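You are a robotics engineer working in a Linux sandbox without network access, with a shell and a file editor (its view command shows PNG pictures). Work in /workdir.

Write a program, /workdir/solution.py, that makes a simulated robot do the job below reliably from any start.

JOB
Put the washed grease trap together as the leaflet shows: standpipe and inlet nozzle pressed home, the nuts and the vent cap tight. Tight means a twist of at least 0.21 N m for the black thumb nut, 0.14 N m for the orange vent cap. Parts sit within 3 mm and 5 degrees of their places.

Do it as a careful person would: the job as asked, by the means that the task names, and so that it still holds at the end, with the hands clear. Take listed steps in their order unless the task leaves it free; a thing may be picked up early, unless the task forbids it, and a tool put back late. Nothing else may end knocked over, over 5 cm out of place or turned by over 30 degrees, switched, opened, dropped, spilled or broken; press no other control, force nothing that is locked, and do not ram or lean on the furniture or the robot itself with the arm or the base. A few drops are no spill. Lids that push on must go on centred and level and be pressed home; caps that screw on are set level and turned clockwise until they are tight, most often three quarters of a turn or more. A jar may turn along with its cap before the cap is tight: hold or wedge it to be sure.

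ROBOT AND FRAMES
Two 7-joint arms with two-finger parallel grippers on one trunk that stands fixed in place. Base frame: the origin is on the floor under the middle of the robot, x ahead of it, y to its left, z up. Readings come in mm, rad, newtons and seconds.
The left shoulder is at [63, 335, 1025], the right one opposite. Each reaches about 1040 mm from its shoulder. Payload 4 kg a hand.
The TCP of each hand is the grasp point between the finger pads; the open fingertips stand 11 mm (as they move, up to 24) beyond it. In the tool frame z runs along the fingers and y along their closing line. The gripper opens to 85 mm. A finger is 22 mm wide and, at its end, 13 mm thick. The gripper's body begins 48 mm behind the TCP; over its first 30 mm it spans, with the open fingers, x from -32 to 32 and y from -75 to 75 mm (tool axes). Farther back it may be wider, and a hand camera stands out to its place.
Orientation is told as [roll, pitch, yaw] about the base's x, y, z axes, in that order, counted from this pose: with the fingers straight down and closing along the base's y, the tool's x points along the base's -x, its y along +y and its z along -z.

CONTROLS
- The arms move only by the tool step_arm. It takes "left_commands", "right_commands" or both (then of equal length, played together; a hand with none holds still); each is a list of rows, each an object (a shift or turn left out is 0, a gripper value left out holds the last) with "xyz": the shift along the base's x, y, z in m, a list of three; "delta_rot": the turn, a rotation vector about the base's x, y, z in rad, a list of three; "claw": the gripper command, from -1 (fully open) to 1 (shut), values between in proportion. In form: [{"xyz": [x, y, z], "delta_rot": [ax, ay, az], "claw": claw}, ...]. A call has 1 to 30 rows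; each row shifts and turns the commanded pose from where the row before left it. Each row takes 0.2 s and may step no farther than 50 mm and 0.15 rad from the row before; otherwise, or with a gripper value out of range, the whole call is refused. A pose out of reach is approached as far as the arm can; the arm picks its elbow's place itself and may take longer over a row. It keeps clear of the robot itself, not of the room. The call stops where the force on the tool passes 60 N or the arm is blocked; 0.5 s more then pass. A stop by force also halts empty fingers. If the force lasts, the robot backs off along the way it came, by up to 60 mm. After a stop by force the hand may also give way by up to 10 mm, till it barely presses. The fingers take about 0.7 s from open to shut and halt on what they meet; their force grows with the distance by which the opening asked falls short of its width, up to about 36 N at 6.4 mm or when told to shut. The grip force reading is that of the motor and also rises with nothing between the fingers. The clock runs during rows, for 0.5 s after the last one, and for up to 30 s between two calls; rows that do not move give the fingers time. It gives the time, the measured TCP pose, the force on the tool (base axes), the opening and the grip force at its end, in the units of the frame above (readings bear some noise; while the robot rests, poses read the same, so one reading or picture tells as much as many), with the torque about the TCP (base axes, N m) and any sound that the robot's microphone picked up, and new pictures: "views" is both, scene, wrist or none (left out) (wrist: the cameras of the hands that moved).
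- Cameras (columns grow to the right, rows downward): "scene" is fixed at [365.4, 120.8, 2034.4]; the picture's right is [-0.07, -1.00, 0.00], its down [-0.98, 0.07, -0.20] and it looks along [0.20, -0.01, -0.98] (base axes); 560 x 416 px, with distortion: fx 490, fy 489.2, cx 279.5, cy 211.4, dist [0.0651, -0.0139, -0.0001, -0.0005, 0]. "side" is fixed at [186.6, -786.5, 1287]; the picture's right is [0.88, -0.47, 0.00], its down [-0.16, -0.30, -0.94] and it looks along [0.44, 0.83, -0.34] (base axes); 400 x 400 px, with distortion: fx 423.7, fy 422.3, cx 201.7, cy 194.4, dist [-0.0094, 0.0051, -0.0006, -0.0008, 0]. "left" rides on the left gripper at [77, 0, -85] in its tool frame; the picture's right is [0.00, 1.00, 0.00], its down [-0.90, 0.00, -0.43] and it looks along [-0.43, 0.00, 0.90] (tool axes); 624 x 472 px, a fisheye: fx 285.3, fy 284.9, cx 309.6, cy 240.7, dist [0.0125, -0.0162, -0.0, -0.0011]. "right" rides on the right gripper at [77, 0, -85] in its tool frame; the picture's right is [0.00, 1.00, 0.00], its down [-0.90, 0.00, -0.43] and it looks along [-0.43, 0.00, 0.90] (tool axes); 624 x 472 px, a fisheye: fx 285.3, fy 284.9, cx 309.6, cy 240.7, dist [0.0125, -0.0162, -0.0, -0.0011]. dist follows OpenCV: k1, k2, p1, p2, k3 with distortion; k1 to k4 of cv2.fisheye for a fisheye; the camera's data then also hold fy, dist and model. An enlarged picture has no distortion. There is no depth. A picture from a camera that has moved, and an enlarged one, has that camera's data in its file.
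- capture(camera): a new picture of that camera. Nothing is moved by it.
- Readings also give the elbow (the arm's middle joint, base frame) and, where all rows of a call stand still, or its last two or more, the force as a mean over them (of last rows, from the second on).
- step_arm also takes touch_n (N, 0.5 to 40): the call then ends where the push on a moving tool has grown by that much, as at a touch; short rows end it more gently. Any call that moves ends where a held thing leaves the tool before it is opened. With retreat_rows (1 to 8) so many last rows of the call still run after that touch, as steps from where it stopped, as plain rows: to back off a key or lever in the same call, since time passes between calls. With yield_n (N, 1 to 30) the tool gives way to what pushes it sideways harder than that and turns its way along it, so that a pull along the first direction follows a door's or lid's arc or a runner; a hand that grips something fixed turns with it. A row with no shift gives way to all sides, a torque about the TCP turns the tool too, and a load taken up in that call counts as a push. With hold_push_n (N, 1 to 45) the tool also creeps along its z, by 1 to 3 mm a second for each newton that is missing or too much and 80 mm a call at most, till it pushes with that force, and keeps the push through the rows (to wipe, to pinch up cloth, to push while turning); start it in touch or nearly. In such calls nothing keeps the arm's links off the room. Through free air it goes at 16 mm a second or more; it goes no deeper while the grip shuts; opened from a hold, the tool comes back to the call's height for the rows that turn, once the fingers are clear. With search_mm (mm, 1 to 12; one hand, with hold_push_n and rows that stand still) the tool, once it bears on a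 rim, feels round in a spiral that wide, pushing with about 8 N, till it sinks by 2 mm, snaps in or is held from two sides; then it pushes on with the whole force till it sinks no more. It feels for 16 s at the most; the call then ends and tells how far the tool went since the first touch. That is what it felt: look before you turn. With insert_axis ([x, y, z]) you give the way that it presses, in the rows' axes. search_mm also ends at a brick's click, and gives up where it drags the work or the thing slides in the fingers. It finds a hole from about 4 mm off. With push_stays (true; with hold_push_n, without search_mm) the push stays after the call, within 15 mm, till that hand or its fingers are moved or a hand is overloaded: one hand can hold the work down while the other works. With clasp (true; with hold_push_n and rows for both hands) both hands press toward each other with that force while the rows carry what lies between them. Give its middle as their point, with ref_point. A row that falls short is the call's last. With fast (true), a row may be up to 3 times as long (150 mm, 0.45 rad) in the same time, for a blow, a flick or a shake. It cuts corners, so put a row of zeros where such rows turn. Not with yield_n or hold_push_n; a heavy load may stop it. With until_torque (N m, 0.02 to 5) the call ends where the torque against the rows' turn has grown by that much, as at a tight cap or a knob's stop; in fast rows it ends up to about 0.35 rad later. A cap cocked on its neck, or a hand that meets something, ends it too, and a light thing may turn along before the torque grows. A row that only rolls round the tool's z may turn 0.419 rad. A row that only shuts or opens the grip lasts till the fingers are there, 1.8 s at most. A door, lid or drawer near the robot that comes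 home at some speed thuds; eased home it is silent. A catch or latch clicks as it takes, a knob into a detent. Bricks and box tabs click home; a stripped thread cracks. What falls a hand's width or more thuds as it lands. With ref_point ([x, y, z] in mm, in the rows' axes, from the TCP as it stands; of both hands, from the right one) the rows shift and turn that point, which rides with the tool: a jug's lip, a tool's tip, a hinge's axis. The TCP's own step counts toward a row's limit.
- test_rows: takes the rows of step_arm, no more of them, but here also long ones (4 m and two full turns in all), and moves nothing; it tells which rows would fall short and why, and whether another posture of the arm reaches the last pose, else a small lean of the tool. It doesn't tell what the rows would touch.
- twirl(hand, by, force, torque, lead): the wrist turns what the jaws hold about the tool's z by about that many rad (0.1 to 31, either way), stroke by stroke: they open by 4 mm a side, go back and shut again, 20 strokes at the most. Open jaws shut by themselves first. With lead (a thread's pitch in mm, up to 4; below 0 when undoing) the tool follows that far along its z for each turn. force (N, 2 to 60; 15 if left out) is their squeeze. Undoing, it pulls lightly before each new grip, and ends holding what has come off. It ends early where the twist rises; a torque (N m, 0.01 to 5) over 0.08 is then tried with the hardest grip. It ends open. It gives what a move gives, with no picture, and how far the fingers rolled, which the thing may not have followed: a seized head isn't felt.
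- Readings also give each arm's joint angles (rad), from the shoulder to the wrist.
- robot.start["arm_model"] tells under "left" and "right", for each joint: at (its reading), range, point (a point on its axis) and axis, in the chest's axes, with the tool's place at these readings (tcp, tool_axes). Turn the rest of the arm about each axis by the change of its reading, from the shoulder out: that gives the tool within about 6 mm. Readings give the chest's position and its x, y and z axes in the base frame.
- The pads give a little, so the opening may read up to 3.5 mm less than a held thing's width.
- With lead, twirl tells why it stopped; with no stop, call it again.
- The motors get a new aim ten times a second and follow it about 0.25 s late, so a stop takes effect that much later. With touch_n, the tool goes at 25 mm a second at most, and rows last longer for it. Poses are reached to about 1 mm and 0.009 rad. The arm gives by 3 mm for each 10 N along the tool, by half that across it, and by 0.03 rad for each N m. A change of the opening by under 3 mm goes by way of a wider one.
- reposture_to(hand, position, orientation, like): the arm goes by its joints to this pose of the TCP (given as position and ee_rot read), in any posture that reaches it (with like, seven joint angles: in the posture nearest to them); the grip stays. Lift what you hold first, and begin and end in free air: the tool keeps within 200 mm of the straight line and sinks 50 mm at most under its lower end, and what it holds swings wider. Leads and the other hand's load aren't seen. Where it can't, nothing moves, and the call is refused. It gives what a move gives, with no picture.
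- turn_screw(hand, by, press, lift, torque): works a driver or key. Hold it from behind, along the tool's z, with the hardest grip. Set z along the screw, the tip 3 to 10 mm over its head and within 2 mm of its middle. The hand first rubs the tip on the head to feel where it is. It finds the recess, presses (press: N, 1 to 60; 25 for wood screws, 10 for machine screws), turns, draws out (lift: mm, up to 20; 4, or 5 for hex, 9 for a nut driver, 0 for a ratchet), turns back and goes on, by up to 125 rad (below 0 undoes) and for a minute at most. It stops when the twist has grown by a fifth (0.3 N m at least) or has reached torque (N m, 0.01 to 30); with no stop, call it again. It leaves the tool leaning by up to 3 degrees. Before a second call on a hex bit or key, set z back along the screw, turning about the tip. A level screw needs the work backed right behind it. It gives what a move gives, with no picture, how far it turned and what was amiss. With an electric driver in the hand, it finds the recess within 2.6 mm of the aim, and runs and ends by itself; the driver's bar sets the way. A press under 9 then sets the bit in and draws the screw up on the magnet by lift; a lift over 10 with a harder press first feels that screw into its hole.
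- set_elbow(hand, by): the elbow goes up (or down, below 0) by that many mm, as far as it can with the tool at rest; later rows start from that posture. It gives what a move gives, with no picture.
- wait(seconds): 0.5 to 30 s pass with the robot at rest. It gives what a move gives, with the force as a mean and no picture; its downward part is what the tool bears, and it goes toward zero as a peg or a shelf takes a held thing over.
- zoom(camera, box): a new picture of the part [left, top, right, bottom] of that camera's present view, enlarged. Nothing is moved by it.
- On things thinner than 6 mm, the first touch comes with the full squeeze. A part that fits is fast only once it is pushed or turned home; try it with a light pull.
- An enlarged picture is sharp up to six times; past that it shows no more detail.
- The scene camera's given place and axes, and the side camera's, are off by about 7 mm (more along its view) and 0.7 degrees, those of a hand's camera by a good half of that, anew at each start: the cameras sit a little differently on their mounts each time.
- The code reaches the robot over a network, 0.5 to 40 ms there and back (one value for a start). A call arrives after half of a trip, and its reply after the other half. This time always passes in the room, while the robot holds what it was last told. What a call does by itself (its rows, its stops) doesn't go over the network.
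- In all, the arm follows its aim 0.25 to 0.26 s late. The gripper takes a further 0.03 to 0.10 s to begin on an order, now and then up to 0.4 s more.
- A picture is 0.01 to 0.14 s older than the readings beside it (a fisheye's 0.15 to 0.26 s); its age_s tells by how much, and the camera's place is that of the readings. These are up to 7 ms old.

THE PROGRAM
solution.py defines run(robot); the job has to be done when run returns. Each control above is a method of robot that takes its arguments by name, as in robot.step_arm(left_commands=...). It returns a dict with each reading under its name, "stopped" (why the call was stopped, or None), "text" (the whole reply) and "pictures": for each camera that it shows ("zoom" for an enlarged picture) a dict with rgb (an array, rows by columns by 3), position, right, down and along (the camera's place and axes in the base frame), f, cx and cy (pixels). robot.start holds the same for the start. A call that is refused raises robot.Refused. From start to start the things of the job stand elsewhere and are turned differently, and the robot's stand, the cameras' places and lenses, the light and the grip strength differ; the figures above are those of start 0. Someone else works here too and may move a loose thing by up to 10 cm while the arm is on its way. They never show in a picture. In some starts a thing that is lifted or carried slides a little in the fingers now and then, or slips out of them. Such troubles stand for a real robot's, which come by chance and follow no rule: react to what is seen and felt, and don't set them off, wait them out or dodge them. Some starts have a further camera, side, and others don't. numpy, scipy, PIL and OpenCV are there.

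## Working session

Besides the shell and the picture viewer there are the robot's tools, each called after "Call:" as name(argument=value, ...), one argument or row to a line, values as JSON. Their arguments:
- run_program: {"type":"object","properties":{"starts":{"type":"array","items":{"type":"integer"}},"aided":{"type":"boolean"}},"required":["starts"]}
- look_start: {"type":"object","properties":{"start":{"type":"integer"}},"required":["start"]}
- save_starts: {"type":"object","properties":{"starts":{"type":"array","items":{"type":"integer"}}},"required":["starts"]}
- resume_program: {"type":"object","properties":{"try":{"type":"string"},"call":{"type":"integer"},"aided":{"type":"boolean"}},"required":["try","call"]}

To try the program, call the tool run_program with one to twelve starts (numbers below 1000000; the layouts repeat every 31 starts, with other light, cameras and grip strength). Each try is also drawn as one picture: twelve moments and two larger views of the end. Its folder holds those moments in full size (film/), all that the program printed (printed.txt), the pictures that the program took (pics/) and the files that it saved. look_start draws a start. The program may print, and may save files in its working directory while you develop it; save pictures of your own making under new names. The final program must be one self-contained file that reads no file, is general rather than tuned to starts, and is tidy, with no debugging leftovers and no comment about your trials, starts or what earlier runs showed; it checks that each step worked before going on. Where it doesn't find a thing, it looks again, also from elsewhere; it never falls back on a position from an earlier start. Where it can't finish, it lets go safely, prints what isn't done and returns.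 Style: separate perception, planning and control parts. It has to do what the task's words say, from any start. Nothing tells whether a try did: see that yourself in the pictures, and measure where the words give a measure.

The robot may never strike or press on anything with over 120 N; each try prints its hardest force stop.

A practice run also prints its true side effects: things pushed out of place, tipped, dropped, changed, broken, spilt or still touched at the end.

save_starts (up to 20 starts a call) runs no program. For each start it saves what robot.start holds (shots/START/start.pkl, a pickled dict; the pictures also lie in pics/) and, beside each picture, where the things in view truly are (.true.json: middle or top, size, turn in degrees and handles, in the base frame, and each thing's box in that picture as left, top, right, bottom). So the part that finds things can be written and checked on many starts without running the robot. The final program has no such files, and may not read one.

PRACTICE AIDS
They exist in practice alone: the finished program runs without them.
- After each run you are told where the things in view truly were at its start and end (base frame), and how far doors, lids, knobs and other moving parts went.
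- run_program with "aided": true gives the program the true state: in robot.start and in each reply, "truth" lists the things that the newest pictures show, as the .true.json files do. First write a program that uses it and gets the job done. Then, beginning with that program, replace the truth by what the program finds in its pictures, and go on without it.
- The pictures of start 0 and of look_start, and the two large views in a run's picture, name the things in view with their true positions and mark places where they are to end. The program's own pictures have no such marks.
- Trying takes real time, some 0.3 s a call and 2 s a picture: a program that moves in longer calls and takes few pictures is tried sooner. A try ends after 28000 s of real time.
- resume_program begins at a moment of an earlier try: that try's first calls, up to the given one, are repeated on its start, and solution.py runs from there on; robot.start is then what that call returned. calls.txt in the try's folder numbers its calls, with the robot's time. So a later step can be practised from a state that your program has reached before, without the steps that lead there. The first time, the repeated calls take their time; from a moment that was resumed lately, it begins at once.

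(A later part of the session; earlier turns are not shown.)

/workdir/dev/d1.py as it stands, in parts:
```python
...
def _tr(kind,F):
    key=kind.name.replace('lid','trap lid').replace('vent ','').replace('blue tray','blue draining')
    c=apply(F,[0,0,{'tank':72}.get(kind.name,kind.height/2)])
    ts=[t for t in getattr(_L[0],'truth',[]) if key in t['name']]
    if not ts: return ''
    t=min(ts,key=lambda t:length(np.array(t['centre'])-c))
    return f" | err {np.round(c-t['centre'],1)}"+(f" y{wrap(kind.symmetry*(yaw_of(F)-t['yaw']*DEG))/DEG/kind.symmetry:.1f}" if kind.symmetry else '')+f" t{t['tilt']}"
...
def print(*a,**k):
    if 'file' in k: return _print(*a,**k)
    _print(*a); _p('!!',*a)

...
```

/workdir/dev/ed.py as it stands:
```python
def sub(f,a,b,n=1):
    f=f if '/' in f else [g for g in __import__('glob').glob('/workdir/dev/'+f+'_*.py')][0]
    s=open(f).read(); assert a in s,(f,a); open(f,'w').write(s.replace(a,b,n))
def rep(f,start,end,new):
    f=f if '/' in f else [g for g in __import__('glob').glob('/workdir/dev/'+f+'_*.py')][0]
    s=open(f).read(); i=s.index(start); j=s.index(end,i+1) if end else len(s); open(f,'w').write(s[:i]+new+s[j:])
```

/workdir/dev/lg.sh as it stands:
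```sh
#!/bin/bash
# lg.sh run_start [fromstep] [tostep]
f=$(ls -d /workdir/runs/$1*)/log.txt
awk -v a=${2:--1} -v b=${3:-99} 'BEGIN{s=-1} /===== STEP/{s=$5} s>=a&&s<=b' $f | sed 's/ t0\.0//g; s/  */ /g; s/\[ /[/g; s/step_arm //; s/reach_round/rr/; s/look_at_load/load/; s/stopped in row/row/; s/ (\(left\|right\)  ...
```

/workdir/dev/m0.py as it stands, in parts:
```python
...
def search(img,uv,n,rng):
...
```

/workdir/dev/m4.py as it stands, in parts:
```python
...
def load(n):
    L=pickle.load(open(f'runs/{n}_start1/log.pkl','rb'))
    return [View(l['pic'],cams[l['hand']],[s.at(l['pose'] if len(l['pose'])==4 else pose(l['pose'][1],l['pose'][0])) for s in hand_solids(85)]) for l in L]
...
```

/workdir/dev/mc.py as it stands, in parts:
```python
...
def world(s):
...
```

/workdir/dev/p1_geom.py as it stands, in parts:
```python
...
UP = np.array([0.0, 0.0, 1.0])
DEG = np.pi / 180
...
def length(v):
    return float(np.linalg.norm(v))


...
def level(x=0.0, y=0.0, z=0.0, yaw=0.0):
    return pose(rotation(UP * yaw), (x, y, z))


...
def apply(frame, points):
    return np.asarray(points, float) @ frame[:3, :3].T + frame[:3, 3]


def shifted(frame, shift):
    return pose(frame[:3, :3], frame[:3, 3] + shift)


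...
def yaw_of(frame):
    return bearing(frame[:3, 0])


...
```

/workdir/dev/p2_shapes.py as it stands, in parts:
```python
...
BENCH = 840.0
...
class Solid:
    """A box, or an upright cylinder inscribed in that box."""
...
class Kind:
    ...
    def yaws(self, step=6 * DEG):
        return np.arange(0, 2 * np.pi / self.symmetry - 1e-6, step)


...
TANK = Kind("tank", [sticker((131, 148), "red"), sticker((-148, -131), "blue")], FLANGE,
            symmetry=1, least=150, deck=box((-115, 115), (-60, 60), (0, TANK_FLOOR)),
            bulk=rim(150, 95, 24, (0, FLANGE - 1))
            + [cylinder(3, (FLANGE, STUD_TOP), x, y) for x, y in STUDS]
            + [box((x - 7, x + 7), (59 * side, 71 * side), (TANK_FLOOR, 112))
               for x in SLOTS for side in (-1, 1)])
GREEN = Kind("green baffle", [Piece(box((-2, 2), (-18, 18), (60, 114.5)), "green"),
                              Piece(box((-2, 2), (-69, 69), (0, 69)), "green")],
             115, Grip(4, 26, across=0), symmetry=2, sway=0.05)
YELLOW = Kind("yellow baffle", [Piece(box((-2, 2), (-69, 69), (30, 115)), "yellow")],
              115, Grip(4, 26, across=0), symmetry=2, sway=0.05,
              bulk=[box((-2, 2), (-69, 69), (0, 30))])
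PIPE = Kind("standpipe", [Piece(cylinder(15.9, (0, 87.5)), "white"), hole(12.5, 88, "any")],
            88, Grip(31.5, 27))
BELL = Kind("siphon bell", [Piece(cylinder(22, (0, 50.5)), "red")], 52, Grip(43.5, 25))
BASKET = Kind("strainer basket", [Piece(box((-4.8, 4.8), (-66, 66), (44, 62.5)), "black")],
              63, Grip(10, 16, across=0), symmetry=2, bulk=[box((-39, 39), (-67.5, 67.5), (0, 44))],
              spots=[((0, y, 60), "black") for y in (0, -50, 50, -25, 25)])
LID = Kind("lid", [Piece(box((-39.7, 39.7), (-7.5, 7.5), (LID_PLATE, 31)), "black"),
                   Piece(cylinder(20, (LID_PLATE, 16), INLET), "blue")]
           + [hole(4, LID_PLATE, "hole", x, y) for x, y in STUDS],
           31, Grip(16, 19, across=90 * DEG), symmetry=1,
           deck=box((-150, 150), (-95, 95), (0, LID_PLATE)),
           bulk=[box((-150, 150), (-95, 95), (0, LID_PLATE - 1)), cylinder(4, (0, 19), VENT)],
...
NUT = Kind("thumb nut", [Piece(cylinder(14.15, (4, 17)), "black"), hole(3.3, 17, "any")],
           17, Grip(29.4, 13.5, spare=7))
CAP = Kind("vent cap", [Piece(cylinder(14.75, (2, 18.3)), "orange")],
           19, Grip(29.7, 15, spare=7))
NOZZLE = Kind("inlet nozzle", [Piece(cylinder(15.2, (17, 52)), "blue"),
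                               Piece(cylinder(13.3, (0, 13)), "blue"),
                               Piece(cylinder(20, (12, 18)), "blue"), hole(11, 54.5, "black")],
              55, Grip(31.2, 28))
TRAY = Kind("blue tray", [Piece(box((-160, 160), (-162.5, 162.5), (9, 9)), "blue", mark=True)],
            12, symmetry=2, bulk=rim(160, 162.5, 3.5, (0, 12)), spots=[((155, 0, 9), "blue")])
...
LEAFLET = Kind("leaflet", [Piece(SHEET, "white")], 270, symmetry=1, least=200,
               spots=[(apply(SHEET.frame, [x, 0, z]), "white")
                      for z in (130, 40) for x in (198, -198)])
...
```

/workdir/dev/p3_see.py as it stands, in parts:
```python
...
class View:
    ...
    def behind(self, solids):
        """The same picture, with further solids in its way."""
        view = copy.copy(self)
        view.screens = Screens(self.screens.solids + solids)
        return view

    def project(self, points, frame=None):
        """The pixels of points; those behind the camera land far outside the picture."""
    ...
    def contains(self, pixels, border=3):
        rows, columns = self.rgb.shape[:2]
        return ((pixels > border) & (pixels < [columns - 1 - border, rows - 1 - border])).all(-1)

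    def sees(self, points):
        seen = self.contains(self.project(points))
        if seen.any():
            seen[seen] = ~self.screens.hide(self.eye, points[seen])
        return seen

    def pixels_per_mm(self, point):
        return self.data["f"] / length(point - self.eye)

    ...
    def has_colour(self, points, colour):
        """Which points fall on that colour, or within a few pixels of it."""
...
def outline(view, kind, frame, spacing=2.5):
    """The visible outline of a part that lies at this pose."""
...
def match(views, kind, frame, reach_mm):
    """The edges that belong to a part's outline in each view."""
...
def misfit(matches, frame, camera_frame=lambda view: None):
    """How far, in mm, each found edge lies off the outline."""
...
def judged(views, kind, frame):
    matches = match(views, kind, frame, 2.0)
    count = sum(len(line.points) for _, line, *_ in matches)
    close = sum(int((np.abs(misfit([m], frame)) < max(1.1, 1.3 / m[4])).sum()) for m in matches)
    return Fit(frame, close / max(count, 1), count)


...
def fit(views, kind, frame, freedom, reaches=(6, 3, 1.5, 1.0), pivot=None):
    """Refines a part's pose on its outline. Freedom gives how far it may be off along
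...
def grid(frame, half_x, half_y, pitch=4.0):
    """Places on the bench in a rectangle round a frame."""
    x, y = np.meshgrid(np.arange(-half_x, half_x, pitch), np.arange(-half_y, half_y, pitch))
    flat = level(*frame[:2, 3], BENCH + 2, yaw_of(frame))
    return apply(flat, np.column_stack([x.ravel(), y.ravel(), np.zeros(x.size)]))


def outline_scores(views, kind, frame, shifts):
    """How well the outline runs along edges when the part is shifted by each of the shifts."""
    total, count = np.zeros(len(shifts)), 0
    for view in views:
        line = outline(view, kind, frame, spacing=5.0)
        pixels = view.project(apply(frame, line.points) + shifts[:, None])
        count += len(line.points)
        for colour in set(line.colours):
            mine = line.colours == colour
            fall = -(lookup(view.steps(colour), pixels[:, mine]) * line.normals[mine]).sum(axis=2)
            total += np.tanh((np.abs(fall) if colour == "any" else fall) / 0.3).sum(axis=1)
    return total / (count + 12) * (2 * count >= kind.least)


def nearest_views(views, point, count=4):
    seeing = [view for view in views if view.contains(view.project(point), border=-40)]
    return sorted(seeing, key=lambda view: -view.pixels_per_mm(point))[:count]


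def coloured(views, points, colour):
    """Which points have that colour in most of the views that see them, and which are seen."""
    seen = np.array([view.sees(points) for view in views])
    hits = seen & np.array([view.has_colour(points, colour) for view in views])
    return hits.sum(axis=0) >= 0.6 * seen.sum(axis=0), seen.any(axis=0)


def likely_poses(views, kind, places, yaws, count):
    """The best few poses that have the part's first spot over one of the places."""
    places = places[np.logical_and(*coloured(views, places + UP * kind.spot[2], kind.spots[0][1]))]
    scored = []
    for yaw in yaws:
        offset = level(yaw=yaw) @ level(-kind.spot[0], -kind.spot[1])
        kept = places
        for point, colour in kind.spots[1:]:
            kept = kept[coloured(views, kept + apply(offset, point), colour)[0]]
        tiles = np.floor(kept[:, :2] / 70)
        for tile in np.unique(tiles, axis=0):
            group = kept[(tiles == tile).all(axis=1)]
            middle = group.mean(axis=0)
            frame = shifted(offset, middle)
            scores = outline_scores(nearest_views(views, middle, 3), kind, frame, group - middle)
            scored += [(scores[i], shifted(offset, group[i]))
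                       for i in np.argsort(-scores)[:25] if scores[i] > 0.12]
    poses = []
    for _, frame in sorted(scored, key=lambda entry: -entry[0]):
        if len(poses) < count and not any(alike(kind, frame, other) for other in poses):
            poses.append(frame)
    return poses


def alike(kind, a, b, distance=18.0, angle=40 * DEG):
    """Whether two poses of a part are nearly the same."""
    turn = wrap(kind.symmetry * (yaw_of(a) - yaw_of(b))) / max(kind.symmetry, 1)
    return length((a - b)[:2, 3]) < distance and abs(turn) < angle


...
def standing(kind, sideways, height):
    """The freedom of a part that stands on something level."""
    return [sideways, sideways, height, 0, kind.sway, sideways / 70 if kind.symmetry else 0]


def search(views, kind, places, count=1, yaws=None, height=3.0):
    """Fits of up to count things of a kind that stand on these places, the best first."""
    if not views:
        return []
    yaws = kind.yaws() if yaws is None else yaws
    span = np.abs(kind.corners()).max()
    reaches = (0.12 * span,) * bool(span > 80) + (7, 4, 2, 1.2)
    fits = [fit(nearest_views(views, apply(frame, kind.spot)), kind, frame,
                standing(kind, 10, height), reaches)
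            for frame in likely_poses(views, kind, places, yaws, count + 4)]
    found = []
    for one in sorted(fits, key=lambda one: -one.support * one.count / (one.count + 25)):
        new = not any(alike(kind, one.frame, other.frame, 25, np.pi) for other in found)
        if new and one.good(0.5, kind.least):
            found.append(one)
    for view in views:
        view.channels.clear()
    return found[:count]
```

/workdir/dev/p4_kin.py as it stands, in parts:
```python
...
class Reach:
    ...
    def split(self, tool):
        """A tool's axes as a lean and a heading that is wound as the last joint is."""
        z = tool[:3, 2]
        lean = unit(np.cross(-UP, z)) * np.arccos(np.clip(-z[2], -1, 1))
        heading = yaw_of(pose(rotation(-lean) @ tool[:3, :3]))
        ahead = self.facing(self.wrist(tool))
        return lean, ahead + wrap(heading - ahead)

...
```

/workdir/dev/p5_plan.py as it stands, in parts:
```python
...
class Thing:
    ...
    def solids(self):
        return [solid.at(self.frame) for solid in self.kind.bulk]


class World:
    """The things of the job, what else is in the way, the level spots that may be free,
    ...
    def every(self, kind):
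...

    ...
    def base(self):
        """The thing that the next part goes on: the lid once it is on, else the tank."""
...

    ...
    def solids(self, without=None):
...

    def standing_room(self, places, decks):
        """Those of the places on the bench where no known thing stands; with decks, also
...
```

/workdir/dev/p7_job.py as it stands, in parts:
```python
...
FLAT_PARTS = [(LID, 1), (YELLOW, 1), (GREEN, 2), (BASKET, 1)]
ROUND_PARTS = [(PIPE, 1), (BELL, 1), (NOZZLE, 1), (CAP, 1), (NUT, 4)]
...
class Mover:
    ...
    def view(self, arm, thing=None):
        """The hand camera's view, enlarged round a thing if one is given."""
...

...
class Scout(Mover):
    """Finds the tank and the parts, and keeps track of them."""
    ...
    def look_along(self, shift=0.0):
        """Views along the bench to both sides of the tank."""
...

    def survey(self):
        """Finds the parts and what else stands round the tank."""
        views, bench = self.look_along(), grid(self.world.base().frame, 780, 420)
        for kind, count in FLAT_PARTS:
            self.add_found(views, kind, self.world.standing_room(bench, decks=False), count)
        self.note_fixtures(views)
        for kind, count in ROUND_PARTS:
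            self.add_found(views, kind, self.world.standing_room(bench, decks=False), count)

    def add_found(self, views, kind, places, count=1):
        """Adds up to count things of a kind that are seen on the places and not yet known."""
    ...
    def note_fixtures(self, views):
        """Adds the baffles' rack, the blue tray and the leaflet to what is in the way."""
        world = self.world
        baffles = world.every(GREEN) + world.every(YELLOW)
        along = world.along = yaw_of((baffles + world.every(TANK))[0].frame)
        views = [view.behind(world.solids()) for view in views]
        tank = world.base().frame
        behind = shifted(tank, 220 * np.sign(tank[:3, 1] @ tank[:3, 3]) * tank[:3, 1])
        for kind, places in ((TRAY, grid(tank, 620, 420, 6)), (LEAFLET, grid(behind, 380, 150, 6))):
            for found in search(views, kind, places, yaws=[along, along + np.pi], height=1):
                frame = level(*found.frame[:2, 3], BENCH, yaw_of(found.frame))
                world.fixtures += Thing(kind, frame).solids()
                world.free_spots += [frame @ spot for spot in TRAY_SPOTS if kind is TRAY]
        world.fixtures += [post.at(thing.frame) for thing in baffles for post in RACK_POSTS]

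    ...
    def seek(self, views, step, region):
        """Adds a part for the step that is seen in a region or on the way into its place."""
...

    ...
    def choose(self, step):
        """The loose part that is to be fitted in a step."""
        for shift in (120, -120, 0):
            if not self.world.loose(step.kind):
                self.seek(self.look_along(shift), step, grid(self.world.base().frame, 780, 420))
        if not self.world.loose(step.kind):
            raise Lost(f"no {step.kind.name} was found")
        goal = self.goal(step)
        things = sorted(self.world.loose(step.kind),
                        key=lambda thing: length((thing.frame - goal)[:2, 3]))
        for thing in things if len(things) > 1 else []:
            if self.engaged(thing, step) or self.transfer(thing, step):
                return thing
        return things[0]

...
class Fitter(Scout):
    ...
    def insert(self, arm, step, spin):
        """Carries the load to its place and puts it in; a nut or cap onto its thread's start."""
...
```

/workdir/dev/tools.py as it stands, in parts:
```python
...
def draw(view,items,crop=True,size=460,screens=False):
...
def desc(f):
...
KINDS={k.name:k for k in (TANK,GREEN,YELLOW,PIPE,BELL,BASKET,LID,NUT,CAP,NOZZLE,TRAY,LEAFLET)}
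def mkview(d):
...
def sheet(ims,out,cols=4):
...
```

View /workdir/v/f.png

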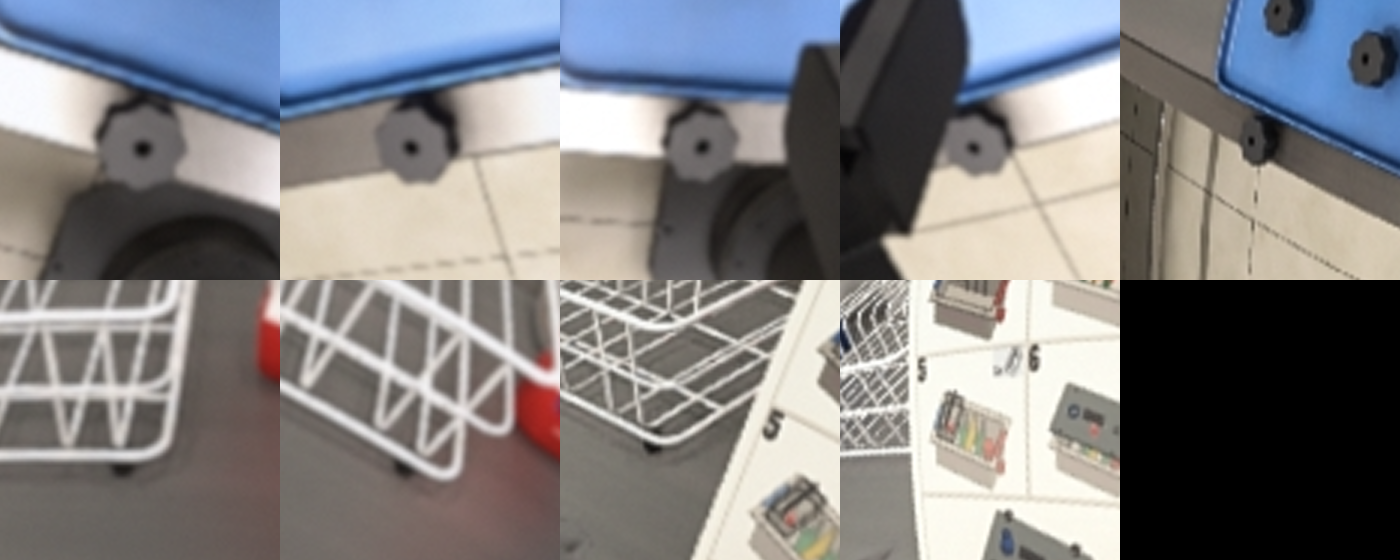

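```bash
cd /workdir; cat > dev/sv.py <<'E'
import sys; sys.path.insert(0,'/workdir/dev')
from tools import *
def state(run,i=0):
    st=pickle.load(open(f'/workdir/runs/{run}/state{i:02d}.pkl','rb')); w=World()
    w.things=[Thing(KINDS[n],F,b) for n,F,b in st['things']]; w.fixtures=[Solid(*s) for s in st['fix']]; w.free_spots=st['spots']
    return st,w
def surveys(run):
    fs=sorted(glob.glob(f'/workdir/runs/{run}/survey*.pkl'),key=lambda s:int(s.split('survey')[1][:-4]))
    return fs
def views(f): return [mkview(d) for d in pickle.load(open(f,'rb'))]
def truth(s):
    T={}
    for f in glob.glob(f'/workdir/shots/{s%31}/pics/*.true.json'):
        for t in json.load(open(f))['things']: T[(t['name'],tuple(np.round(np.array(t['centre'])/10)))]=t
    return list(T.values())
E
cat > /tmp/a.py <<'E'
import sys; sys.path.insert(0,'/workdir/dev')
from sv import *
for run,p in (('025_start6',(471,411)),('025_start5',(474,220))):
    st,w=state(run); V=views(surveys(run)[0]); w.things=[t for t in w.things if t.kind is not NUT]
    V=[v.behind(w.solids()) for v in V]
    places=w.standing_room(grid(w.base().frame,780,420),False)
    near=places[np.linalg.norm(places[:,:2]-p,axis=1)<5]
    print(near,coloured(V,near+UP*NUT.spot[2],'black'))
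    F=level(*p,841)
    for v in nearest_views(V,F[:3,3],8): print('  ',round(v.pixels_per_mm(F[:3,3]),2),v.sees(apply(F,[NUT.spot])),v.has_colour(apply(F,[NUT.spot]),'black'),outline_scores([v],NUT,F,np.zeros((1,3))))
    t=time.time(); P=likely_poses(V,NUT,places,[0],16); print(time.time()-t)
    for F in P:
        r=fit(nearest_views(V,apply(F,NUT.spot)),NUT,F,standing(NUT,10,3),(7,4,2,1.2))
        print(F[:3,3],outline_scores(nearest_views(V,F[:3,3],3),NUT,F,np.zeros((1,3))),desc(r))
E
python3 /tmp/a.py
```

```text
[[470.23 413.33 842.  ]
 [470.29 409.33 842.  ]
 [474.23 413.4  842.  ]
 [474.29 409.4  842.  ]] (array([ True,  True,  True,  True]), array([ True,  True,  True,  True]))
   0.99 [ True] [ True] [0.47]
   0.91 [ True] [ True] [0.63]
   0.82 [ True] [ True] [0.4]
   0.77 [False] [False] [0.]
   0.77 [ True] [ True] [0.48]
   0.71 [False] [False] [0.]
   0.49 [ True] [ True] [0.56]
   0.45 [ True] [ True] [0.54]
5.007049798965454
[550.35 406.66 842.  ] [0.8] [550.41 405.29 842.74] yaw 0.00 tilt 0.00 sup 0.90 n 197
[543.87 314.54 842.  ] [0.8] [542.42 314.94 843.08] yaw 0.00 tilt 0.00 sup 0.92 n 198
[586.12 179.22 842.  ] [0.75] [584.53 179.71 840.89] yaw 0.00 tilt 0.00 sup 0.91 n 183
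[293.46 458.41 842.  ] [0.55] [300.01 458.49 840.32] yaw 0.00 tilt 0.00 sup 0.43 n 61
[ 299.43 -385.6   842.  ] [0.55] [ 310.29 -381.92  844.3 ] yaw 0.00 tilt 0.00 sup 0.25 n 122
[486.29 409.6  842.  ] [0.53] [483.61 407.31 844.98] yaw 0.00 tilt 0.00 sup 0.33 n 177
[1000.21  298.09  842.  ] [0.51] [1004.33  300.    835.55] yaw 0.00 tilt 0.00 sup 0.53 n 122
[ 296.64 -217.63  842.  ] [0.41] [ 287.11 -214.43  838.61] yaw 0.00 tilt 0.00 sup 0.24 n 122
[999.68 330.08 842.  ] [0.14] [1002.78  333.47  837.79] yaw 0.00 tilt 0.00 sup 0.52 n 122
[ 300.82 -469.59  842.  ] [0.5] [ 313.45 -468.25  844.36] yaw 0.00 tilt 0.00 sup 0.43 n 61
[ 297.77 -285.62  842.  ] [0.38] [ 294.73 -282.69  846.56] yaw 0.00 tilt 0.00 sup 0.19 n 140
[938.45 645.11 842.  ] [0.39] [951.88 653.47 840.63] yaw 0.00 tilt 0.00 sup 0.28 n 183
[807.47 582.94 842.  ] [0.47] [800.38 585.29 835.38] yaw 0.00 tilt 0.00 sup 0.41 n 244
[293.56 210.38 842.  ] [0.45] [291.67 203.12 845.28] yaw 0.00 tilt 0.00 sup 0.21 n 122
[297.86 -49.58 842.  ] [0.45] [308.96 -45.94 846.87] yaw 0.00 tilt 0.00 sup 0.18 n 162
[ 502.6  -334.23  842.  ] [0.49] [ 504.14 -337.29  845.72] yaw 0.00 tilt 0.00 sup 0.37 n 99
[[470.12 219.69 842.  ]
 [474.27 223.53 842.  ]
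 [474.12 219.54 842.  ]
 [473.97 215.54 842.  ]
 [478.12 219.38 842.  ]] (array([ True,  True,  True,  True,  True]), array([ True,  True,  True,  True,  True]))
   1.0 [ True] [ True] [0.44]
   0.84 [False] [ True] [0.3]
   0.79 [False] [ True] [0.]
   0.78 [ True] [ True] [0.66]
   0.69 [ True] [ True] [0.54]
   0.67 [ True] [ True] [0.6]
   0.63 [False] [ True] [0.]
   0.61 [False] [ True] [0.]
5.225904941558838
[516.7  390.03 842.  ] [0.8] [516.29 390.63 843.96] yaw 0.00 tilt 0.00 sup 0.93 n 183
[613.55 618.47 842.  ] [0.73] [615.38 617.64 839.44] yaw 0.00 tilt 0.00 sup 0.94 n 244
[517.01 293.94 842.  ] [0.73] [516.21 292.37 843.74] yaw 0.00 tilt 0.00 sup 0.93 n 183
[486.57 231.07 842.  ] [0.61] [482.68 226.54 841.81] yaw 0.00 tilt 0.00 sup 0.35 n 163
[ 639.69 -263.18  842.  ] [0.19] [ 643.1  -261.26  842.14] yaw 0.00 tilt 0.00 sup 0.36 n 98
[ 286.87 -381.71  842.  ] [0.55] [ 284.89 -376.79  840.31] yaw 0.00 tilt 0.00 sup 0.22 n 122
[304.09 482.27 842.  ] [0.53] [312.44 477.4  844.09] yaw 0.00 tilt 0.00 sup 0.41 n 61
[297.02 402.48 842.  ] [0.5] [290.72 398.41 841.77] yaw 0.00 tilt 0.00 sup 0.25 n 84
[ 289.33 -317.76  842.  ] [0.48] [ 298.03 -320.25  842.5 ] yaw 0.00 tilt 0.00 sup 0.23 n 122
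[999.42 347.44 842.  ] [0.51] [1003.4   348.47  836.86] yaw 0.00 tilt 0.00 sup 0.48 n 122
[806.64 643.07 842.  ] [0.47] [810.8  649.85 827.91] yaw 0.00 tilt 0.00 sup 0.32 n 244
[ 286.72 -281.63  842.  ] [0.45] [ 291.99 -281.17  846.41] yaw 0.00 tilt 0.00 sup 0.23 n 113
[ 641.69 -211.22  842.  ] [0.31] [ 645.96 -216.33  840.57] yaw 0.00 tilt 0.00 sup 0.15 n 89
[295.48  50.28 842.  ] [0.43] [304.81  43.91 848.98] yaw 0.00 tilt 0.00 sup 0.17 n 141
[294.71  30.29 842.  ] [0.41] [297.    35.89 848.8 ] yaw 0.00 tilt 0.00 sup 0.13 n 114
[945.  701.8 842. ] [0.46] [959.85 714.36 836.65] yaw 0.00 tilt 0.00 sup 0.44 n 183
```

```bash
cd /workdir; cat > /tmp/e.py <<'E'
import sys; sys.path.insert(0,'/workdir/dev')
from ed import *
sub('p3','''    seeing = [view for view in views if view.contains(view.project(point), border=-40)]
    return sorted(seeing, key=lambda view: -view.pixels_per_mm(point))[:count]
''','''    """The views that show most of what is round a point."""
    seeing = [view for view in views if view.contains(view.project(point), border=-40)]
    return sorted(seeing, key=lambda view: -view.pixels_per_mm(point)
                  * (1.0 if view.sees(point[None])[0] else 0.7))[:count]
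''')
sub('p3','''nearest_views(views, middle, 3), kind''','''nearest_views(views, middle + UP * kind.spot[2]), kind''')
sub('p3','''    poses = []
    for _, frame in sorted(scored, key=lambda entry: -entry[0]):
        if len(poses) < count and not any(alike(kind, frame, other) for other in poses):
''','''    poses, spacing = [], 18 if kind.symmetry else 9
    for _, frame in sorted(scored, key=lambda entry: -entry[0]):
        if len(poses) < count and not any(alike(kind, frame, other, spacing) for other in poses):
''')
sub('p3','def alike(kind, a, b, distance=18.0, angle=40 * DEG):','def alike(kind, a, b, distance, angle=40 * DEG):')
sub('p3','''likely_poses(views, kind, places, yaws, count + 4)]''','''likely_poses(views, kind, places, yaws, tries)]''')
sub('p3','''    fits = [fit(nearest''','''    tries = count + 4 if kind.symmetry else 4 * count + 12
    fits = [fit(nearest''')
sub('p3','''            scores = outline_scores(nearest_views(views, middle + UP * kind.spot[2]), kind, frame, group - middle)
''','''            near = nearest_views(views, middle + UP * kind.spot[2])
            scores = outline_scores(near, kind, frame, group - middle)
''')
E
python3 /tmp/e.py; cat > dev/sv2.py <<'E'
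import sys; sys.path.insert(0,'/workdir/dev')
from sv import *
for run in sys.argv[1:]:
    st,w0=state(run); V0=views(surveys(run)[0]); T=truth(int(run.split('start')[1])); print(run)
    w=World(); w.things=w0.every(TANK); w.fixtures=[]
    for kind,n in [(LID, 1), (YELLOW, 1), (GREEN, 2), (BASKET, 1),(PIPE, 1), (BELL, 1), (NOZZLE, 1), (CAP, 1), (NUT, 4)]:
        if kind is PIPE: w.fixtures=w0.fixtures
        V=[v.behind(w.solids()) for v in V0]; places=w.standing_room(grid(w.base().frame,780,420),False)
        t=time.process_time(); R=search(V,kind,places,n+1,kind.yaws() if kind.symmetry else [0]); out=[]
        key=kind.name.replace('lid','trap lid').replace('vent ','')
        for r in R:
            d=min(length(np.array(t['centre'][:2])-r.frame[:2,3]) for t in T if key in t['name'])
            out.append(f"{r.support:.2f}/{r.count}"+(f" e{d:.0f}" if d<15 else f" FALSE{r.frame[:2,3].round()}"))
        w.things+=[Thing(kind,r.frame) for r in R[:n]]
        print(f'   {kind.name} {time.process_time()-t:.0f}s',out,flush=True)
E
(python3 dev/sv2.py 025_start0 025_start5 025_start6 > /tmp/o1 2>&1 & python3 dev/sv2.py 025_start7 025_start18 > /tmp/o2 2>&1; wait); cat /tmp/o1 /tmp/o2
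```

```text
025_start0
   lid 48s ['0.96/535 e1']
   yellow baffle 18s ['0.91/590 e1', '0.56/595 FALSE[ 658. -234.]']
   green baffle 14s ['0.84/495 e1', '0.79/681 e0']
   strainer basket 48s ['0.96/496 e3', '0.85/177 FALSE[809.  73.]']
   standpipe 14s ['0.85/544 e1', '0.53/199 FALSE[383. 791.]']
   siphon bell 8s ['0.96/380 e1', '0.54/190 FALSE[1127.  277.]']
   inlet nozzle 12s ['0.93/386 e1']
   vent cap 3s ['0.91/136 e1']
   thumb nut 16s ['0.97/244 e1', '0.95/244 e0', '0.96/224 e2', '0.93/230 e1', '0.50/46 FALSE[993. -87.]']
025_start5
   lid 50s ['0.96/691 e0']
   yellow baffle 14s ['0.95/562 e2', '0.55/593 FALSE[ 556. -285.]']
   green baffle 17s ['0.89/439 e2', '0.84/533 e1']
   strainer basket 43s ['0.94/512 e1', '0.51/233 FALSE[755. 120.]']
   standpipe 15s ['0.88/472 e1']
   siphon bell 8s ['1.00/382 e0']
   inlet nozzle 12s ['0.86/359 e0']
   vent cap 3s ['0.64/199 e0']
   thumb nut 16s ['0.94/244 e1', '0.94/244 e1', '0.90/244 e1', '0.86/202 e0', '0.53/245 FALSE[1000.  384.]']
025_start6
   lid 28s ['0.99/794 e1']
   yellow baffle 17s ['0.93/568 e3']
   green baffle 13s ['0.75/710 e2', '0.67/548 e1']
   strainer basket 25s ['0.97/512 e1']
   standpipe 11s ['0.87/549 e0']
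   siphon bell 6s ['0.97/365 e0']
   inlet nozzle 9s ['0.90/403 e0']
   vent cap 3s ['0.99/200 e1']
   thumb nut 14s ['0.92/244 e0', '0.92/244 e0', '0.90/197 e1', '0.54/122 FALSE[1005.  300.]', '0.51/106 FALSE[211. 711.]']
025_start7
   lid 35s ['0.97/696 e0']
   yellow baffle 15s ['0.92/617 e3', '0.57/607 FALSE[ 608. -385.]']
   green baffle 16s ['0.77/511 e2', '0.75/679 e1']
   strainer basket 35s ['0.96/512 e1', '0.61/121 FALSE[282. 679.]']
   standpipe 13s ['0.90/559 e0', '0.77/71 FALSE[235. 694.]']
   siphon bell 8s ['0.98/366 e0']
   inlet nozzle 12s ['0.99/391 e0']
   vent cap 3s ['0.77/150 e0']
   thumb nut 16s ['0.92/227 e0', '0.90/223 e1', '0.91/183 e0', '0.85/183 e1']
025_start18
   lid 47s ['0.99/842 e0']
   yellow baffle 14s ['0.93/544 e2', '0.50/581 FALSE[ 542. -285.]']
   green baffle 16s ['0.93/455 e2', '0.86/495 e1']
   strainer basket 43s ['0.94/512 e1', '0.66/183 FALSE[346. 404.]']
   standpipe 15s ['0.90/560 e1']
   siphon bell 8s ['0.95/334 e1']
   inlet nozzle 13s ['0.83/353 e1']
   vent cap 3s ['0.70/199 e0']
   thumb nut 17s ['0.96/244 e0', '0.97/223 e0', '0.79/236 e0', '0.79/195 e1', '0.60/30 FALSE[ 931. -129.]']
```

```bash
cd /workdir; cat > /tmp/a.py <<'E'
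import sys; sys.path.insert(0,'/workdir/dev')
from sv import *
import cProfile,pstats
run,p='025_start6',(471,411)
st,w=state(run); V=views(surveys(run)[0]); w.things=[t for t in w.things if t.kind is not NUT]
V1=[v.behind(w.solids()) for v in V]
places=w.standing_room(grid(w.base().frame,780,420),False)
P=likely_poses(V1,NUT,places,[0],40)
for i,F in enumerate(P):
    if length(F[:2,3]-p)<40:
        r=fit(nearest_views(V1,apply(F,NUT.spot)),NUT,F,standing(NUT,10,3),(7,4,2,1.2))
        print(i,F[:3,3],outline_scores(nearest_views(V1,F[:3,3]+UP*15),NUT,F,np.zeros((1,3))),desc(r))
near=places[np.linalg.norm(places[:,:2]-p,axis=1)<9]
for q in near: print(q,outline_scores(nearest_views(V1,q+UP*15),NUT,level(*q),np.zeros((1,3))))
w.things=w.every(TANK); V1=[v.behind(w.solids()[-14:]) for v in V]; places=w.standing_room(grid(w.base().frame,780,420),False)
cProfile.run('search(V1,LID,places,1)','/tmp/prof'); pstats.Stats('/tmp/prof').sort_stats('cumtime').print_stats(14)
E
python3 /tmp/a.py | cut -c1-150
```

```text
7 [486.29 409.6  842.  ] [0.53] [483.83 407.42 845.38] yaw 0.00 tilt 0.00 sup 0.32 n 221
[462.29 409.2  842.  ] [0.25]
[466.16 417.27 842.  ] [0.18]
[466.23 413.27 842.  ] [0.2]
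[466.29 409.27 842.  ] [0.19]
[466.36 405.27 842.  ] [0.17]
[470.16 417.33 842.  ] [0.19]
[470.23 413.33 842.  ] [0.5]
[470.29 409.33 842.  ] [0.42]
[470.36 405.33 842.  ] [0.19]
[474.16 417.4  842.  ] [0.27]
[474.23 413.4  842.  ] [0.49]
[474.29 409.4  842.  ] [0.47]
[474.36 405.4  842.  ] [0.28]
[478.23 413.47 842.  ] [0.41]
[478.29 409.47 842.  ] [0.37]
Mon Dec 21 18:34:19 2026    /tmp/prof

         5182311 function calls (5182042 primitive calls) in 37.576 seconds

   Ordered by: cumulative time
   List reduced from 317 to 14 due to restriction <14>

   ncalls  tottime  percall  cumtime  percall filename:lineno(function)
        1    0.000    0.000   37.578   37.578 {built-in method builtins.exec}
        1    0.000    0.000   37.578   37.578 <string>:1(<module>)
        1    0.001    0.001   37.578   37.578 S:763(search)
        1    0.057    0.057   33.648   33.648 S:721(likely_poses)
      378    0.618    0.002   21.778    0.058 S:693(outline_scores)
     1632    3.608    0.002   20.186    0.012 S:522(outline)
    15853    0.577    0.000   14.374    0.001 S:460(sees)
    60701    5.896    0.000   10.586    0.000 S:434(project)
    14814    1.542    0.000    9.778    0.001 S:395(hide)
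      181    0.022    0.000    9.148    0.051 S:714(coloured)
    79013    5.043    0.000    6.359    0.000 S:178(hides)
        5    0.001    0.000    3.873    0.775 S:640(fit)
   351270    2.718    0.000    2.718    0.000 {method 'reduce' of 'numpy.ufunc' objects}
```

```bash
cd /workdir; cat > /tmp/a.py <<'E'
import sys; sys.path.insert(0,'/workdir/dev')
from sv import *
run,p='025_start6',(471,411)
st,w=state(run); V=views(surveys(run)[0]); w.things=[t for t in w.things if t.kind is not NUT]
V1=[v.behind(w.solids()) for v in V]
places=w.standing_room(grid(w.base().frame,780,420),False)
places = places[np.logical_and(*coloured(V1, places + UP * NUT.spot[2], 'black'))]; print(len(places),len(np.unique(np.floor(places[:,:2]/70),axis=0)))
g=places[(np.floor(places[:,:2]/70)==np.floor(np.array(p)/70)).all(1)]; m=g.mean(0); print(len(g),m)
i=np.argmin(np.linalg.norm(g[:,:2]-(470,413),axis=1))
near=nearest_views(V1,m+UP*15)
for v in near: print(v.pixels_per_mm(m),len(outline(v,NUT,level(*m),5).points),v.sees(g[i:i+1]+UP*15),outline_scores([v],NUT,level(*m),g-m)[i])
s=outline_scores(near,NUT,level(*m),g-m); print(s[i],np.sort(-s)[:30])
E
python3 /tmp/a.py | cut -c1-190
```

```text
14841 215
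98 [464.59 396.42 842.  ]
0.9733667605604343 38 [ True] 0.39859080343570136
0.9303424605313564 38 [ True] 0.45399662560411724
0.8108294877370466 38 [ True] 0.3647004735035175
0.779092888884448 33 [ True] 0.2307659598339304
0.4481060586144256 [-0.5  -0.48 -0.45 -0.44 -0.44 -0.44 -0.44 -0.43 -0.43 -0.41 -0.4  -0.38 -0.38 -0.38 -0.37 -0.35 -0.33 -0.32 -0.32 -0.31 -0.31 -0.3  -0.3  -0.29 -0.29 -0.29 -0.29 -0.29
 -0.27 -0.27]
```

```bash
cd /workdir; cat > /tmp/e.py <<'E'
import sys; sys.path.insert(0,'/workdir/dev')
from ed import *
sub('p3','return total / (count + 12) * (2 * count >= kind.least)','return total / (count + 40) * (2 * count >= kind.least)')
sub('p3','if scores[i] > 0.12]','if scores[i] > 0.08]')
sub('p7','''        views, bench = self.look_along(), grid(self.world.base().frame, 780, 420)
        for kind, count in FLAT_PARTS:
            self.add_found(views, kind, self.world.standing_room(bench, decks=False), count)
        self.note_fixtures(views)
        for kind, count in ROUND_PARTS:
            self.add_found(views, kind, self.world.standing_room(bench, decks=False), count)
''','''        views, world = self.look_along(), self.world
        world.along = yaw_of(world.base().frame)
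        for kind, count in FLAT_PARTS:
            self.add_found(views, kind, world.standing_room(self.bench(), decks=False), count)
        self.note_fixtures(views)
        for kind, count in ROUND_PARTS:
            self.add_found(views, kind, world.standing_room(self.bench(), decks=False), count)
''')
sub('p7','''    def survey(self):''','''    def behind_tank(self, distance):
        """A frame that lies along the bench, so far behind the tank."""
        frame = level(*self.world.base().frame[:2, 3], BENCH, self.world.along)
        return shifted(frame, distance * np.sign(frame[:3, 1] @ frame[:3, 3]) * frame[:3, 1])

    def bench(self):
        """The places round the tank that a hand may reach."""
        places = grid(self.behind_tank(60), 800, 310)
        spans = [np.linalg.norm((places - reach.shoulder)[:, :2], axis=1)
                 for reach in self.reaches.values()]
        return places[np.min(spans, axis=0) < 950]

    def survey(self):''')
rep('p7','''        along = world.along = yaw_of''','''                frame = level(*found.frame[:2, 3], BENCH''','''        world.along = yaw_of((baffles + world.every(TANK))[0].frame)
        views = [view.behind(world.solids()) for view in views]
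        for kind, places in ((TRAY, grid(self.behind_tank(0), 620, 300, 6)),
                             (LEAFLET, grid(self.behind_tank(220), 380, 150, 6))):
            for found in search(views, kind, places, yaws=world.along + np.array([0, np.pi]), height=1):
''')
sub('p7','self.seek(self.look_along(shift), step, grid(self.world.base().frame, 780, 420))','self.seek(self.look_along(shift), step, self.bench())')
E
python3 /tmp/e.py; cat > dev/sv2.py <<'E'
import sys; sys.path.insert(0,'/workdir/dev')
from sv import *
import S,types
lp=S.likely_poses; last=[None]
def lp2(*a): last[0]=lp(*a); return last[0]
S.likely_poses=lp2
for run in sys.argv[1:]:
    st,w0=state(run); V0=views(surveys(run)[0]); T=truth(int(run.split('start')[1])); print(run)
    f=Scout(types.SimpleNamespace(start=st['start'])); f.reaches={h:f.arms[h].reach for h in st['reaches']}
    w=f.world; w.things=w0.every(TANK); w.along=yaw_of(w.base().frame)
    for kind,n in [(LID, 1), (YELLOW, 1), (GREEN, 2), (BASKET, 1),(PIPE, 1), (BELL, 1), (NOZZLE, 1), (CAP, 1), (NUT, 4)]:
        if kind is PIPE:
            t=time.process_time(); f.note_fixtures(V0); print('   fixtures',len(w.fixtures),len(w0.fixtures),f'{time.process_time()-t:.0f}s')
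        V=[v.behind(w.solids()) for v in V0]; places=w.standing_room(f.bench(),False)
        t=time.process_time(); R=search(V,kind,places,n+1,kind.yaws() if kind.symmetry else [w.along]); out=[]
        key=kind.name.replace('lid','trap lid').replace('vent ','')
        for r in R:
            d=min(length(np.array(t['centre'][:2])-r.frame[:2,3]) for t in T if key in t['name'])
            rank=min([i for i,F in enumerate(last[0]) if length((F-r.frame)[:2,3])<8]+[99])
            out.append(f"{r.support:.2f}/{r.count}#{rank}"+(f" e{d:.0f}" if d<15 else f" FALSE{r.frame[:2,3].round()}"))
        w.things+=[Thing(kind,r.frame) for r in R[:n]]
        print(f'   {kind.name} {time.process_time()-t:.0f}s',out,flush=True)
E
(python3 dev/sv2.py 025_start6 025_start0 025_start5  > /tmp/o1 2>&1 & python3 dev/sv2.py 025_start7 025_start18 > /tmp/o2 2>&1; wait); cat /tmp/o1 /tmp/o2
```

```text
025_start6
   lid 33s ['0.99/794#0 e1']
   yellow baffle 13s ['0.93/568#0 e3', '0.53/537#3 FALSE[ 621. -335.]']
   green baffle 16s ['0.75/710#0 e2', '0.69/521#1 e1']
   strainer basket 23s ['0.97/512#0 e1']
   fixtures 11 11 10s
   standpipe 14s ['0.87/549#0 e0']
   siphon bell 7s ['0.97/365#0 e0']
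   inlet nozzle 12s ['0.89/403#0 e0']
   vent cap 3s ['0.99/200#0 e1']
   thumb nut 16s ['0.93/244#0 e0', '0.91/244#2 e0', '0.91/197#1 e1', '0.75/228#3 e1']
025_start0
   lid 36s ['0.96/535#0 e1']
   yellow baffle 9s ['0.91/590#0 e1', '0.51/603#99 FALSE[ 596. -234.]']
   green baffle 12s ['0.84/495#1 e1', '0.79/681#0 e0']
   strainer basket 23s ['0.96/496#0 e3', '0.64/198#3 FALSE[806.  73.]']
   fixtures 11 11 10s
   standpipe 13s ['0.86/544#0 e1']
   siphon bell 7s ['0.96/380#0 e1']
   inlet nozzle 12s ['0.93/387#0 e1']
   vent cap 3s ['0.91/137#0 e1']
   thumb nut 16s ['0.97/244#0 e1', '0.97/224#3 e2', '0.95/244#2 e1', '0.92/230#1 e1']
025_start5
   lid 42s ['0.96/691#0 e0']
   yellow baffle 11s ['0.90/561#0 e2']
   green baffle 15s ['0.89/439#1 e2', '0.77/665#0 e1']
   strainer basket 28s ['0.94/512#0 e1', '0.53/215#99 FALSE[760. 113.]']
   fixtures 11 11 9s
   standpipe 13s ['0.88/472#0 e1']
   siphon bell 7s ['1.00/382#0 e0']
   inlet nozzle 12s ['0.86/360#0 e0']
   vent cap 3s ['0.65/200#0 e0']
   thumb nut 14s ['0.95/244#0 e1', '0.94/245#1 e1', '0.90/244#2 e1', '0.83/184#3 e0']
025_start7
   lid 33s ['0.97/696#0 e0']
   yellow baffle 10s ['0.92/617#0 e3', '0.54/624#3 FALSE[ 627. -385.]']
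   green baffle 15s ['0.77/511#1 e2', '0.75/678#0 e1']
   strainer basket 22s ['0.96/512#0 e1', '0.61/482#99 FALSE[954. 296.]']
   fixtures 11 11 9s
   standpipe 14s ['0.90/560#0 e0']
   siphon bell 8s ['0.98/367#0 e0']
   inlet nozzle 12s ['0.99/391#0 e0']
   vent cap 3s ['0.77/153#0 e0']
   thumb nut 15s ['0.92/227#0 e0', '0.91/184#2 e0', '0.88/225#1 e1', '0.86/183#3 e1']
025_start18
   lid 39s ['0.99/842#0 e0']
   yellow baffle 9s ['0.93/544#0 e2', '0.51/578#99 FALSE[ 544. -285.]']
   green baffle 13s ['0.93/455#1 e2', '0.86/495#0 e1']
   strainer basket 30s ['0.93/512#0 e1']
   fixtures 11 11 10s
   standpipe 15s ['0.90/560#0 e1']
   siphon bell 8s ['0.97/333#0 e1']
   inlet nozzle 13s ['0.83/350#0 e1']
   vent cap 3s ['0.70/200#0 e0']
   thumb nut 17s ['0.98/223#1 e0', '0.96/244#0 e0', '0.80/196#3 e1', '0.77/244#2 e0']
```

```bash
cd /workdir; cat > /tmp/a.py <<'E'
import sys; sys.path.insert(0,'/workdir/dev')
from sv import *
ims=[]
for run in ('025_start5','025_start18'):
    st,w=state(run); V=views(surveys(run)[0]); t=w.every(CAP)[0]
    for v in nearest_views(V,apply(t.frame,CAP.spot)):
        m=match([v],CAP,t.frame,2.0); e=misfit(m,t.frame); print(run,judged([v],CAP,t.frame).support,np.round(np.percentile(e,[10,30,50,70,90]),1),m[0][3].mean(),m[0][4])
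        o=draw(v,[(CAP,t.frame)],True,340); ims.append(o)
sheet(ims,'/workdir/v/f.png',4)
E
python3 /tmp/a.py; grep "vent cap" runs/025_start5/log.txt | cut -c1-170 | head -20;  dev/lg.sh 025_start18 4 4 | head -24
```

```text
025_start5 0.66 [-0.   0.1  0.3  0.9  4.7] 0.92 1.0667084285710418
025_start5 0.66 [-0.3 -0.1  0.4  1.   4.9] 0.9 1.0434338864868808
025_start5 0.66 [-0.3  0.2  0.6  2.3  5.2] 1.0 0.907389078230103
025_start5 0.62 [-0.   0.2  0.4  2.8  5.6] 1.0 0.8886965145405906
025_start18 0.72 [-0.   0.1  0.1  0.8  4. ] 1.0 1.0892274158888635
025_start18 0.64 [-0.2  0.   0.4  1.1  5.2] 0.86 0.9480117830333635
025_start18 0.74 [-0.   0.1  0.3  0.8  2.7] 1.0 0.9384632419053348
025_start18 0.6 [-0.1  0.1  0.4  1.6  5.7] 0.92 0.8317062489759848
218/611 c122  search vent cap: ['(581.0,412.3,843.6) y90.4 t0.0 s0.65 n200']
1626/3201 c941 ===== STEP 11 vent cap at call 941
1626/3208 c941 PLAN vent cap (581.0,412.3,843.6) y90.4 t0.0 -> (606.3,-53.7,972.3) y-92.5 t0.0 left head 15 lean 10 cant 0 shy 0.0 end -32 m35
1637/3217 c945  fit93 reach_round vent cap (580.5,411.9,843.8) y90.4 t0.0 s0.76 n50 d[-0.5 -0.4  0.2] | err [-0.5 -0.1  0.3] t0
1642/3224 c949  fit94 reach_round vent cap (580.5,411.9,843.9) y90.4 t0.0 s0.38 n100 d[0.  0.  0.2] | err [-53.5  13.9   0.4] t0
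1642/3224 c949  fit95 reach_round vent cap (580.5,411.9,843.8) y90.4 t0.0 s0.00 n50 d[0. 0. 0.] | err [-53.5  13.9   0.3] t0
1642/3224 c949 !! the vent cap is not between the fingers; looking again
1666/3251 c963  search vent cap: ['(633.6,398.3,845.2) y90.4 t0.0 s0.74 n169']
1666/3257 c963 PLAN vent cap (633.6,398.3,845.2) y90.4 t0.0 -> (606.3,-53.7,972.3) y-92.5 t0.0 left head 0 lean 10 cant 0 shy 0.0 end -32 m35
1677/3269 c967  fit96 reach_round vent cap (634.1,397.6,845.2) y90.4 t0.0 s0.76 n50 d[ 0.4 -0.7  0. ] | err [ 0.1 -0.4  1.7] t0
1682/3276 c971  fit97 reach_round vent cap (633.8,397.7,844.5) y90.4 t0.0 s0.70 n100 d[-0.2  0.1 -0.7] | err [-0.2 -0.3  1. ] t0
1682/3276 c971  fit98 reach_round vent cap (633.0,397.8,843.5) y90.4 t0.0 s0.68 n50 d[-0.8  0.1 -1. ] | err [-1.  -0.2  0. ] t0
1692/3294 c979  fit99 look_at_load vent cap (606.5,-52.9,1012.5) y57.5 t1.6 s0.84 n50 d[-0.1  0.4 -0.6] | err [-0.7  0.2  0. ] t0
1705/3321 c988  fit101 look_at_load vent cap (606.3,-52.7,990.1) y57.1 t1.5 s0.94 n50 d[-0.4  0.4 -0.7] | err [-0.9  0.3 -0.4] t0
1729/3355 c1005  fit102 reach_round vent cap (606.3,-53.9,977.8) y57.6 t0.0 s0.98 n50 d[0.2 0.2 0.1] | err [0.3 0.1 0.3] t0
1733/3361 c1009  fit103 reach_round vent cap (606.5,-53.6,978.0) y57.6 t0.0 s0.97 n100 d[0.2 0.2 0.2] | err [0.5 0.4 0.5] t0
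1733/3361 c1009  fit104 reach_round vent cap (606.6,-53.5,978.1) y57.6 t0.0 s1.00 n50 d[0.1 0.2 0.1] | err [0.6 0.5 0.6] t0
1814/3529 c1053  fit105 check vent cap (605.7,-54.1,971.6) y0.0 t0.0 s0.92 n150 d[-0.8 -0.5 -0.7] | err [-0.3 -0.1 -0.9] t0
2113/4183 c1254  fit125 reach_round vent cap (605.8,-53.8,972.0) y-0.0 t0.0 s0.92 n50 d[ 0.1  0.1 -0.3] | err [-0.2  0.2 -0.5] t0
2117/4190 c1258  fit126 reach_round vent cap (606.1,-53.7,972.3) y-0.0 t0.0 s0.95 n100 d[0.3 0.1 0.3] | err [ 0.1  0.3 -0.2] t0
542/1204 c348 ===== STEP 4 siphon bell at call 348
542/1208 c348 PLAN siphon bell (647.6,-389.6,843.0) y90.4 -> (577.2,-58.3,890.0) y-88.9 right head 0 lean 10 cant 0 shy 0.0 end 91 m35
554/1220 c352 fit42 rr siphon bell (646.5,-390.2,842.3) y90.4 s1.00 n95 d[-1.1 -0.6 -0.7] | err [-0.5 -0.2 -1.7] t0
559/1227 c356 @ TRUTH moved red siphon bell [647. -390. 870.] -> [737. -364. 870.] tilt 0
559/1227 c356 fit43 rr siphon bell (646.4,-390.2,842.3) y90.4 s0.52 n182 d[-0. 0. -0.1] | err [-90.6 -26.2 -1.7] t0
559/1227 c356 fit44 rr siphon bell (646.4,-390.2,842.3) y90.4 s0.00 n87 d[0. 0. 0.] | err [-90.6 -26.2 -1.7] t0
559/1227 c356 !! the siphon bell is not between the fingers; looking again
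582/1252 c370 search siphon bell: ['(739.1,-362.8,839.9) y90.4 s1.00 n285']
582/1256 c370 PLAN siphon bell (739.1,-362.8,839.9) y90.4 -> (577.2,-58.3,890.0) y-88.9 right head -60 lean 10 cant 0 shy 0.0 end 91 m33
591/1263 c374 fit45 rr siphon bell (737.4,-363.6,841.8) y90.4 s0.94 n95 d[-1.8 -0.8 1.9] | err [0.4 0.4 -2.2] t0
596/1269 c378 fit46 rr siphon bell (737.0,-363.8,842.9) y90.4 s0.98 n179 d[-0.3 -0.2 1. ] | err [0. 0.2 -1.1] t0
596/1269 c378 fit47 rr siphon bell (736.8,-363.9,843.1) y90.4 s1.00 n84 d[-0.2 -0.1 0.3] | err [-0.2 0.1 -0.9] t0
600/1272 c381 picked w 44.0 f 23.7
618/1296 c390 fit48 load siphon bell (576.4,-58.7,1003.1) y-119.2 t1.3 s0.73 n167 d[0. -0. 1.3] | err [0.5 -0.1 0.1] t0
621/1304 c394 fit56 track_base tank (575.1,30.0,840.0) y-88.9 s1.00 n138 d[-0.4 0.2 0. ] | err [-0.9 -0. 0. ] y0.1 t0
625/1312 c399 fit57 load siphon bell (576.0,-58.2,943.9) y-119.2 t1.2 s0.71 n166 d[-0.1 -0.2 1.1] | err [0.1 0.3 -0.1] t0
625/1313 c399 fit58 load siphon bell (576.0,-58.2,943.8) y-119.3 t0.5 s0.76 n164 d[-0.1 -7.3 0.3] | err [0.1 0. -0.2] t0
631/1320 c405 lower gap -3.0 xy [0.2 0.4] F [0.8, 0.5, -0.1]
634/1325 c406 # ['touch_n'] row 13: touch
634/1325 c406 lower gap -0.9 xy [-0.1 0.3] F [0.7, -0.2, 0.5]
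641/1336 c415 fit59 check siphon bell (576.7,-58.3,889.2) y-118.6 s0.86 n243 d[-0.3 -0.5 0.1] | err [-0.3 -0.3 -0.8] t0
```

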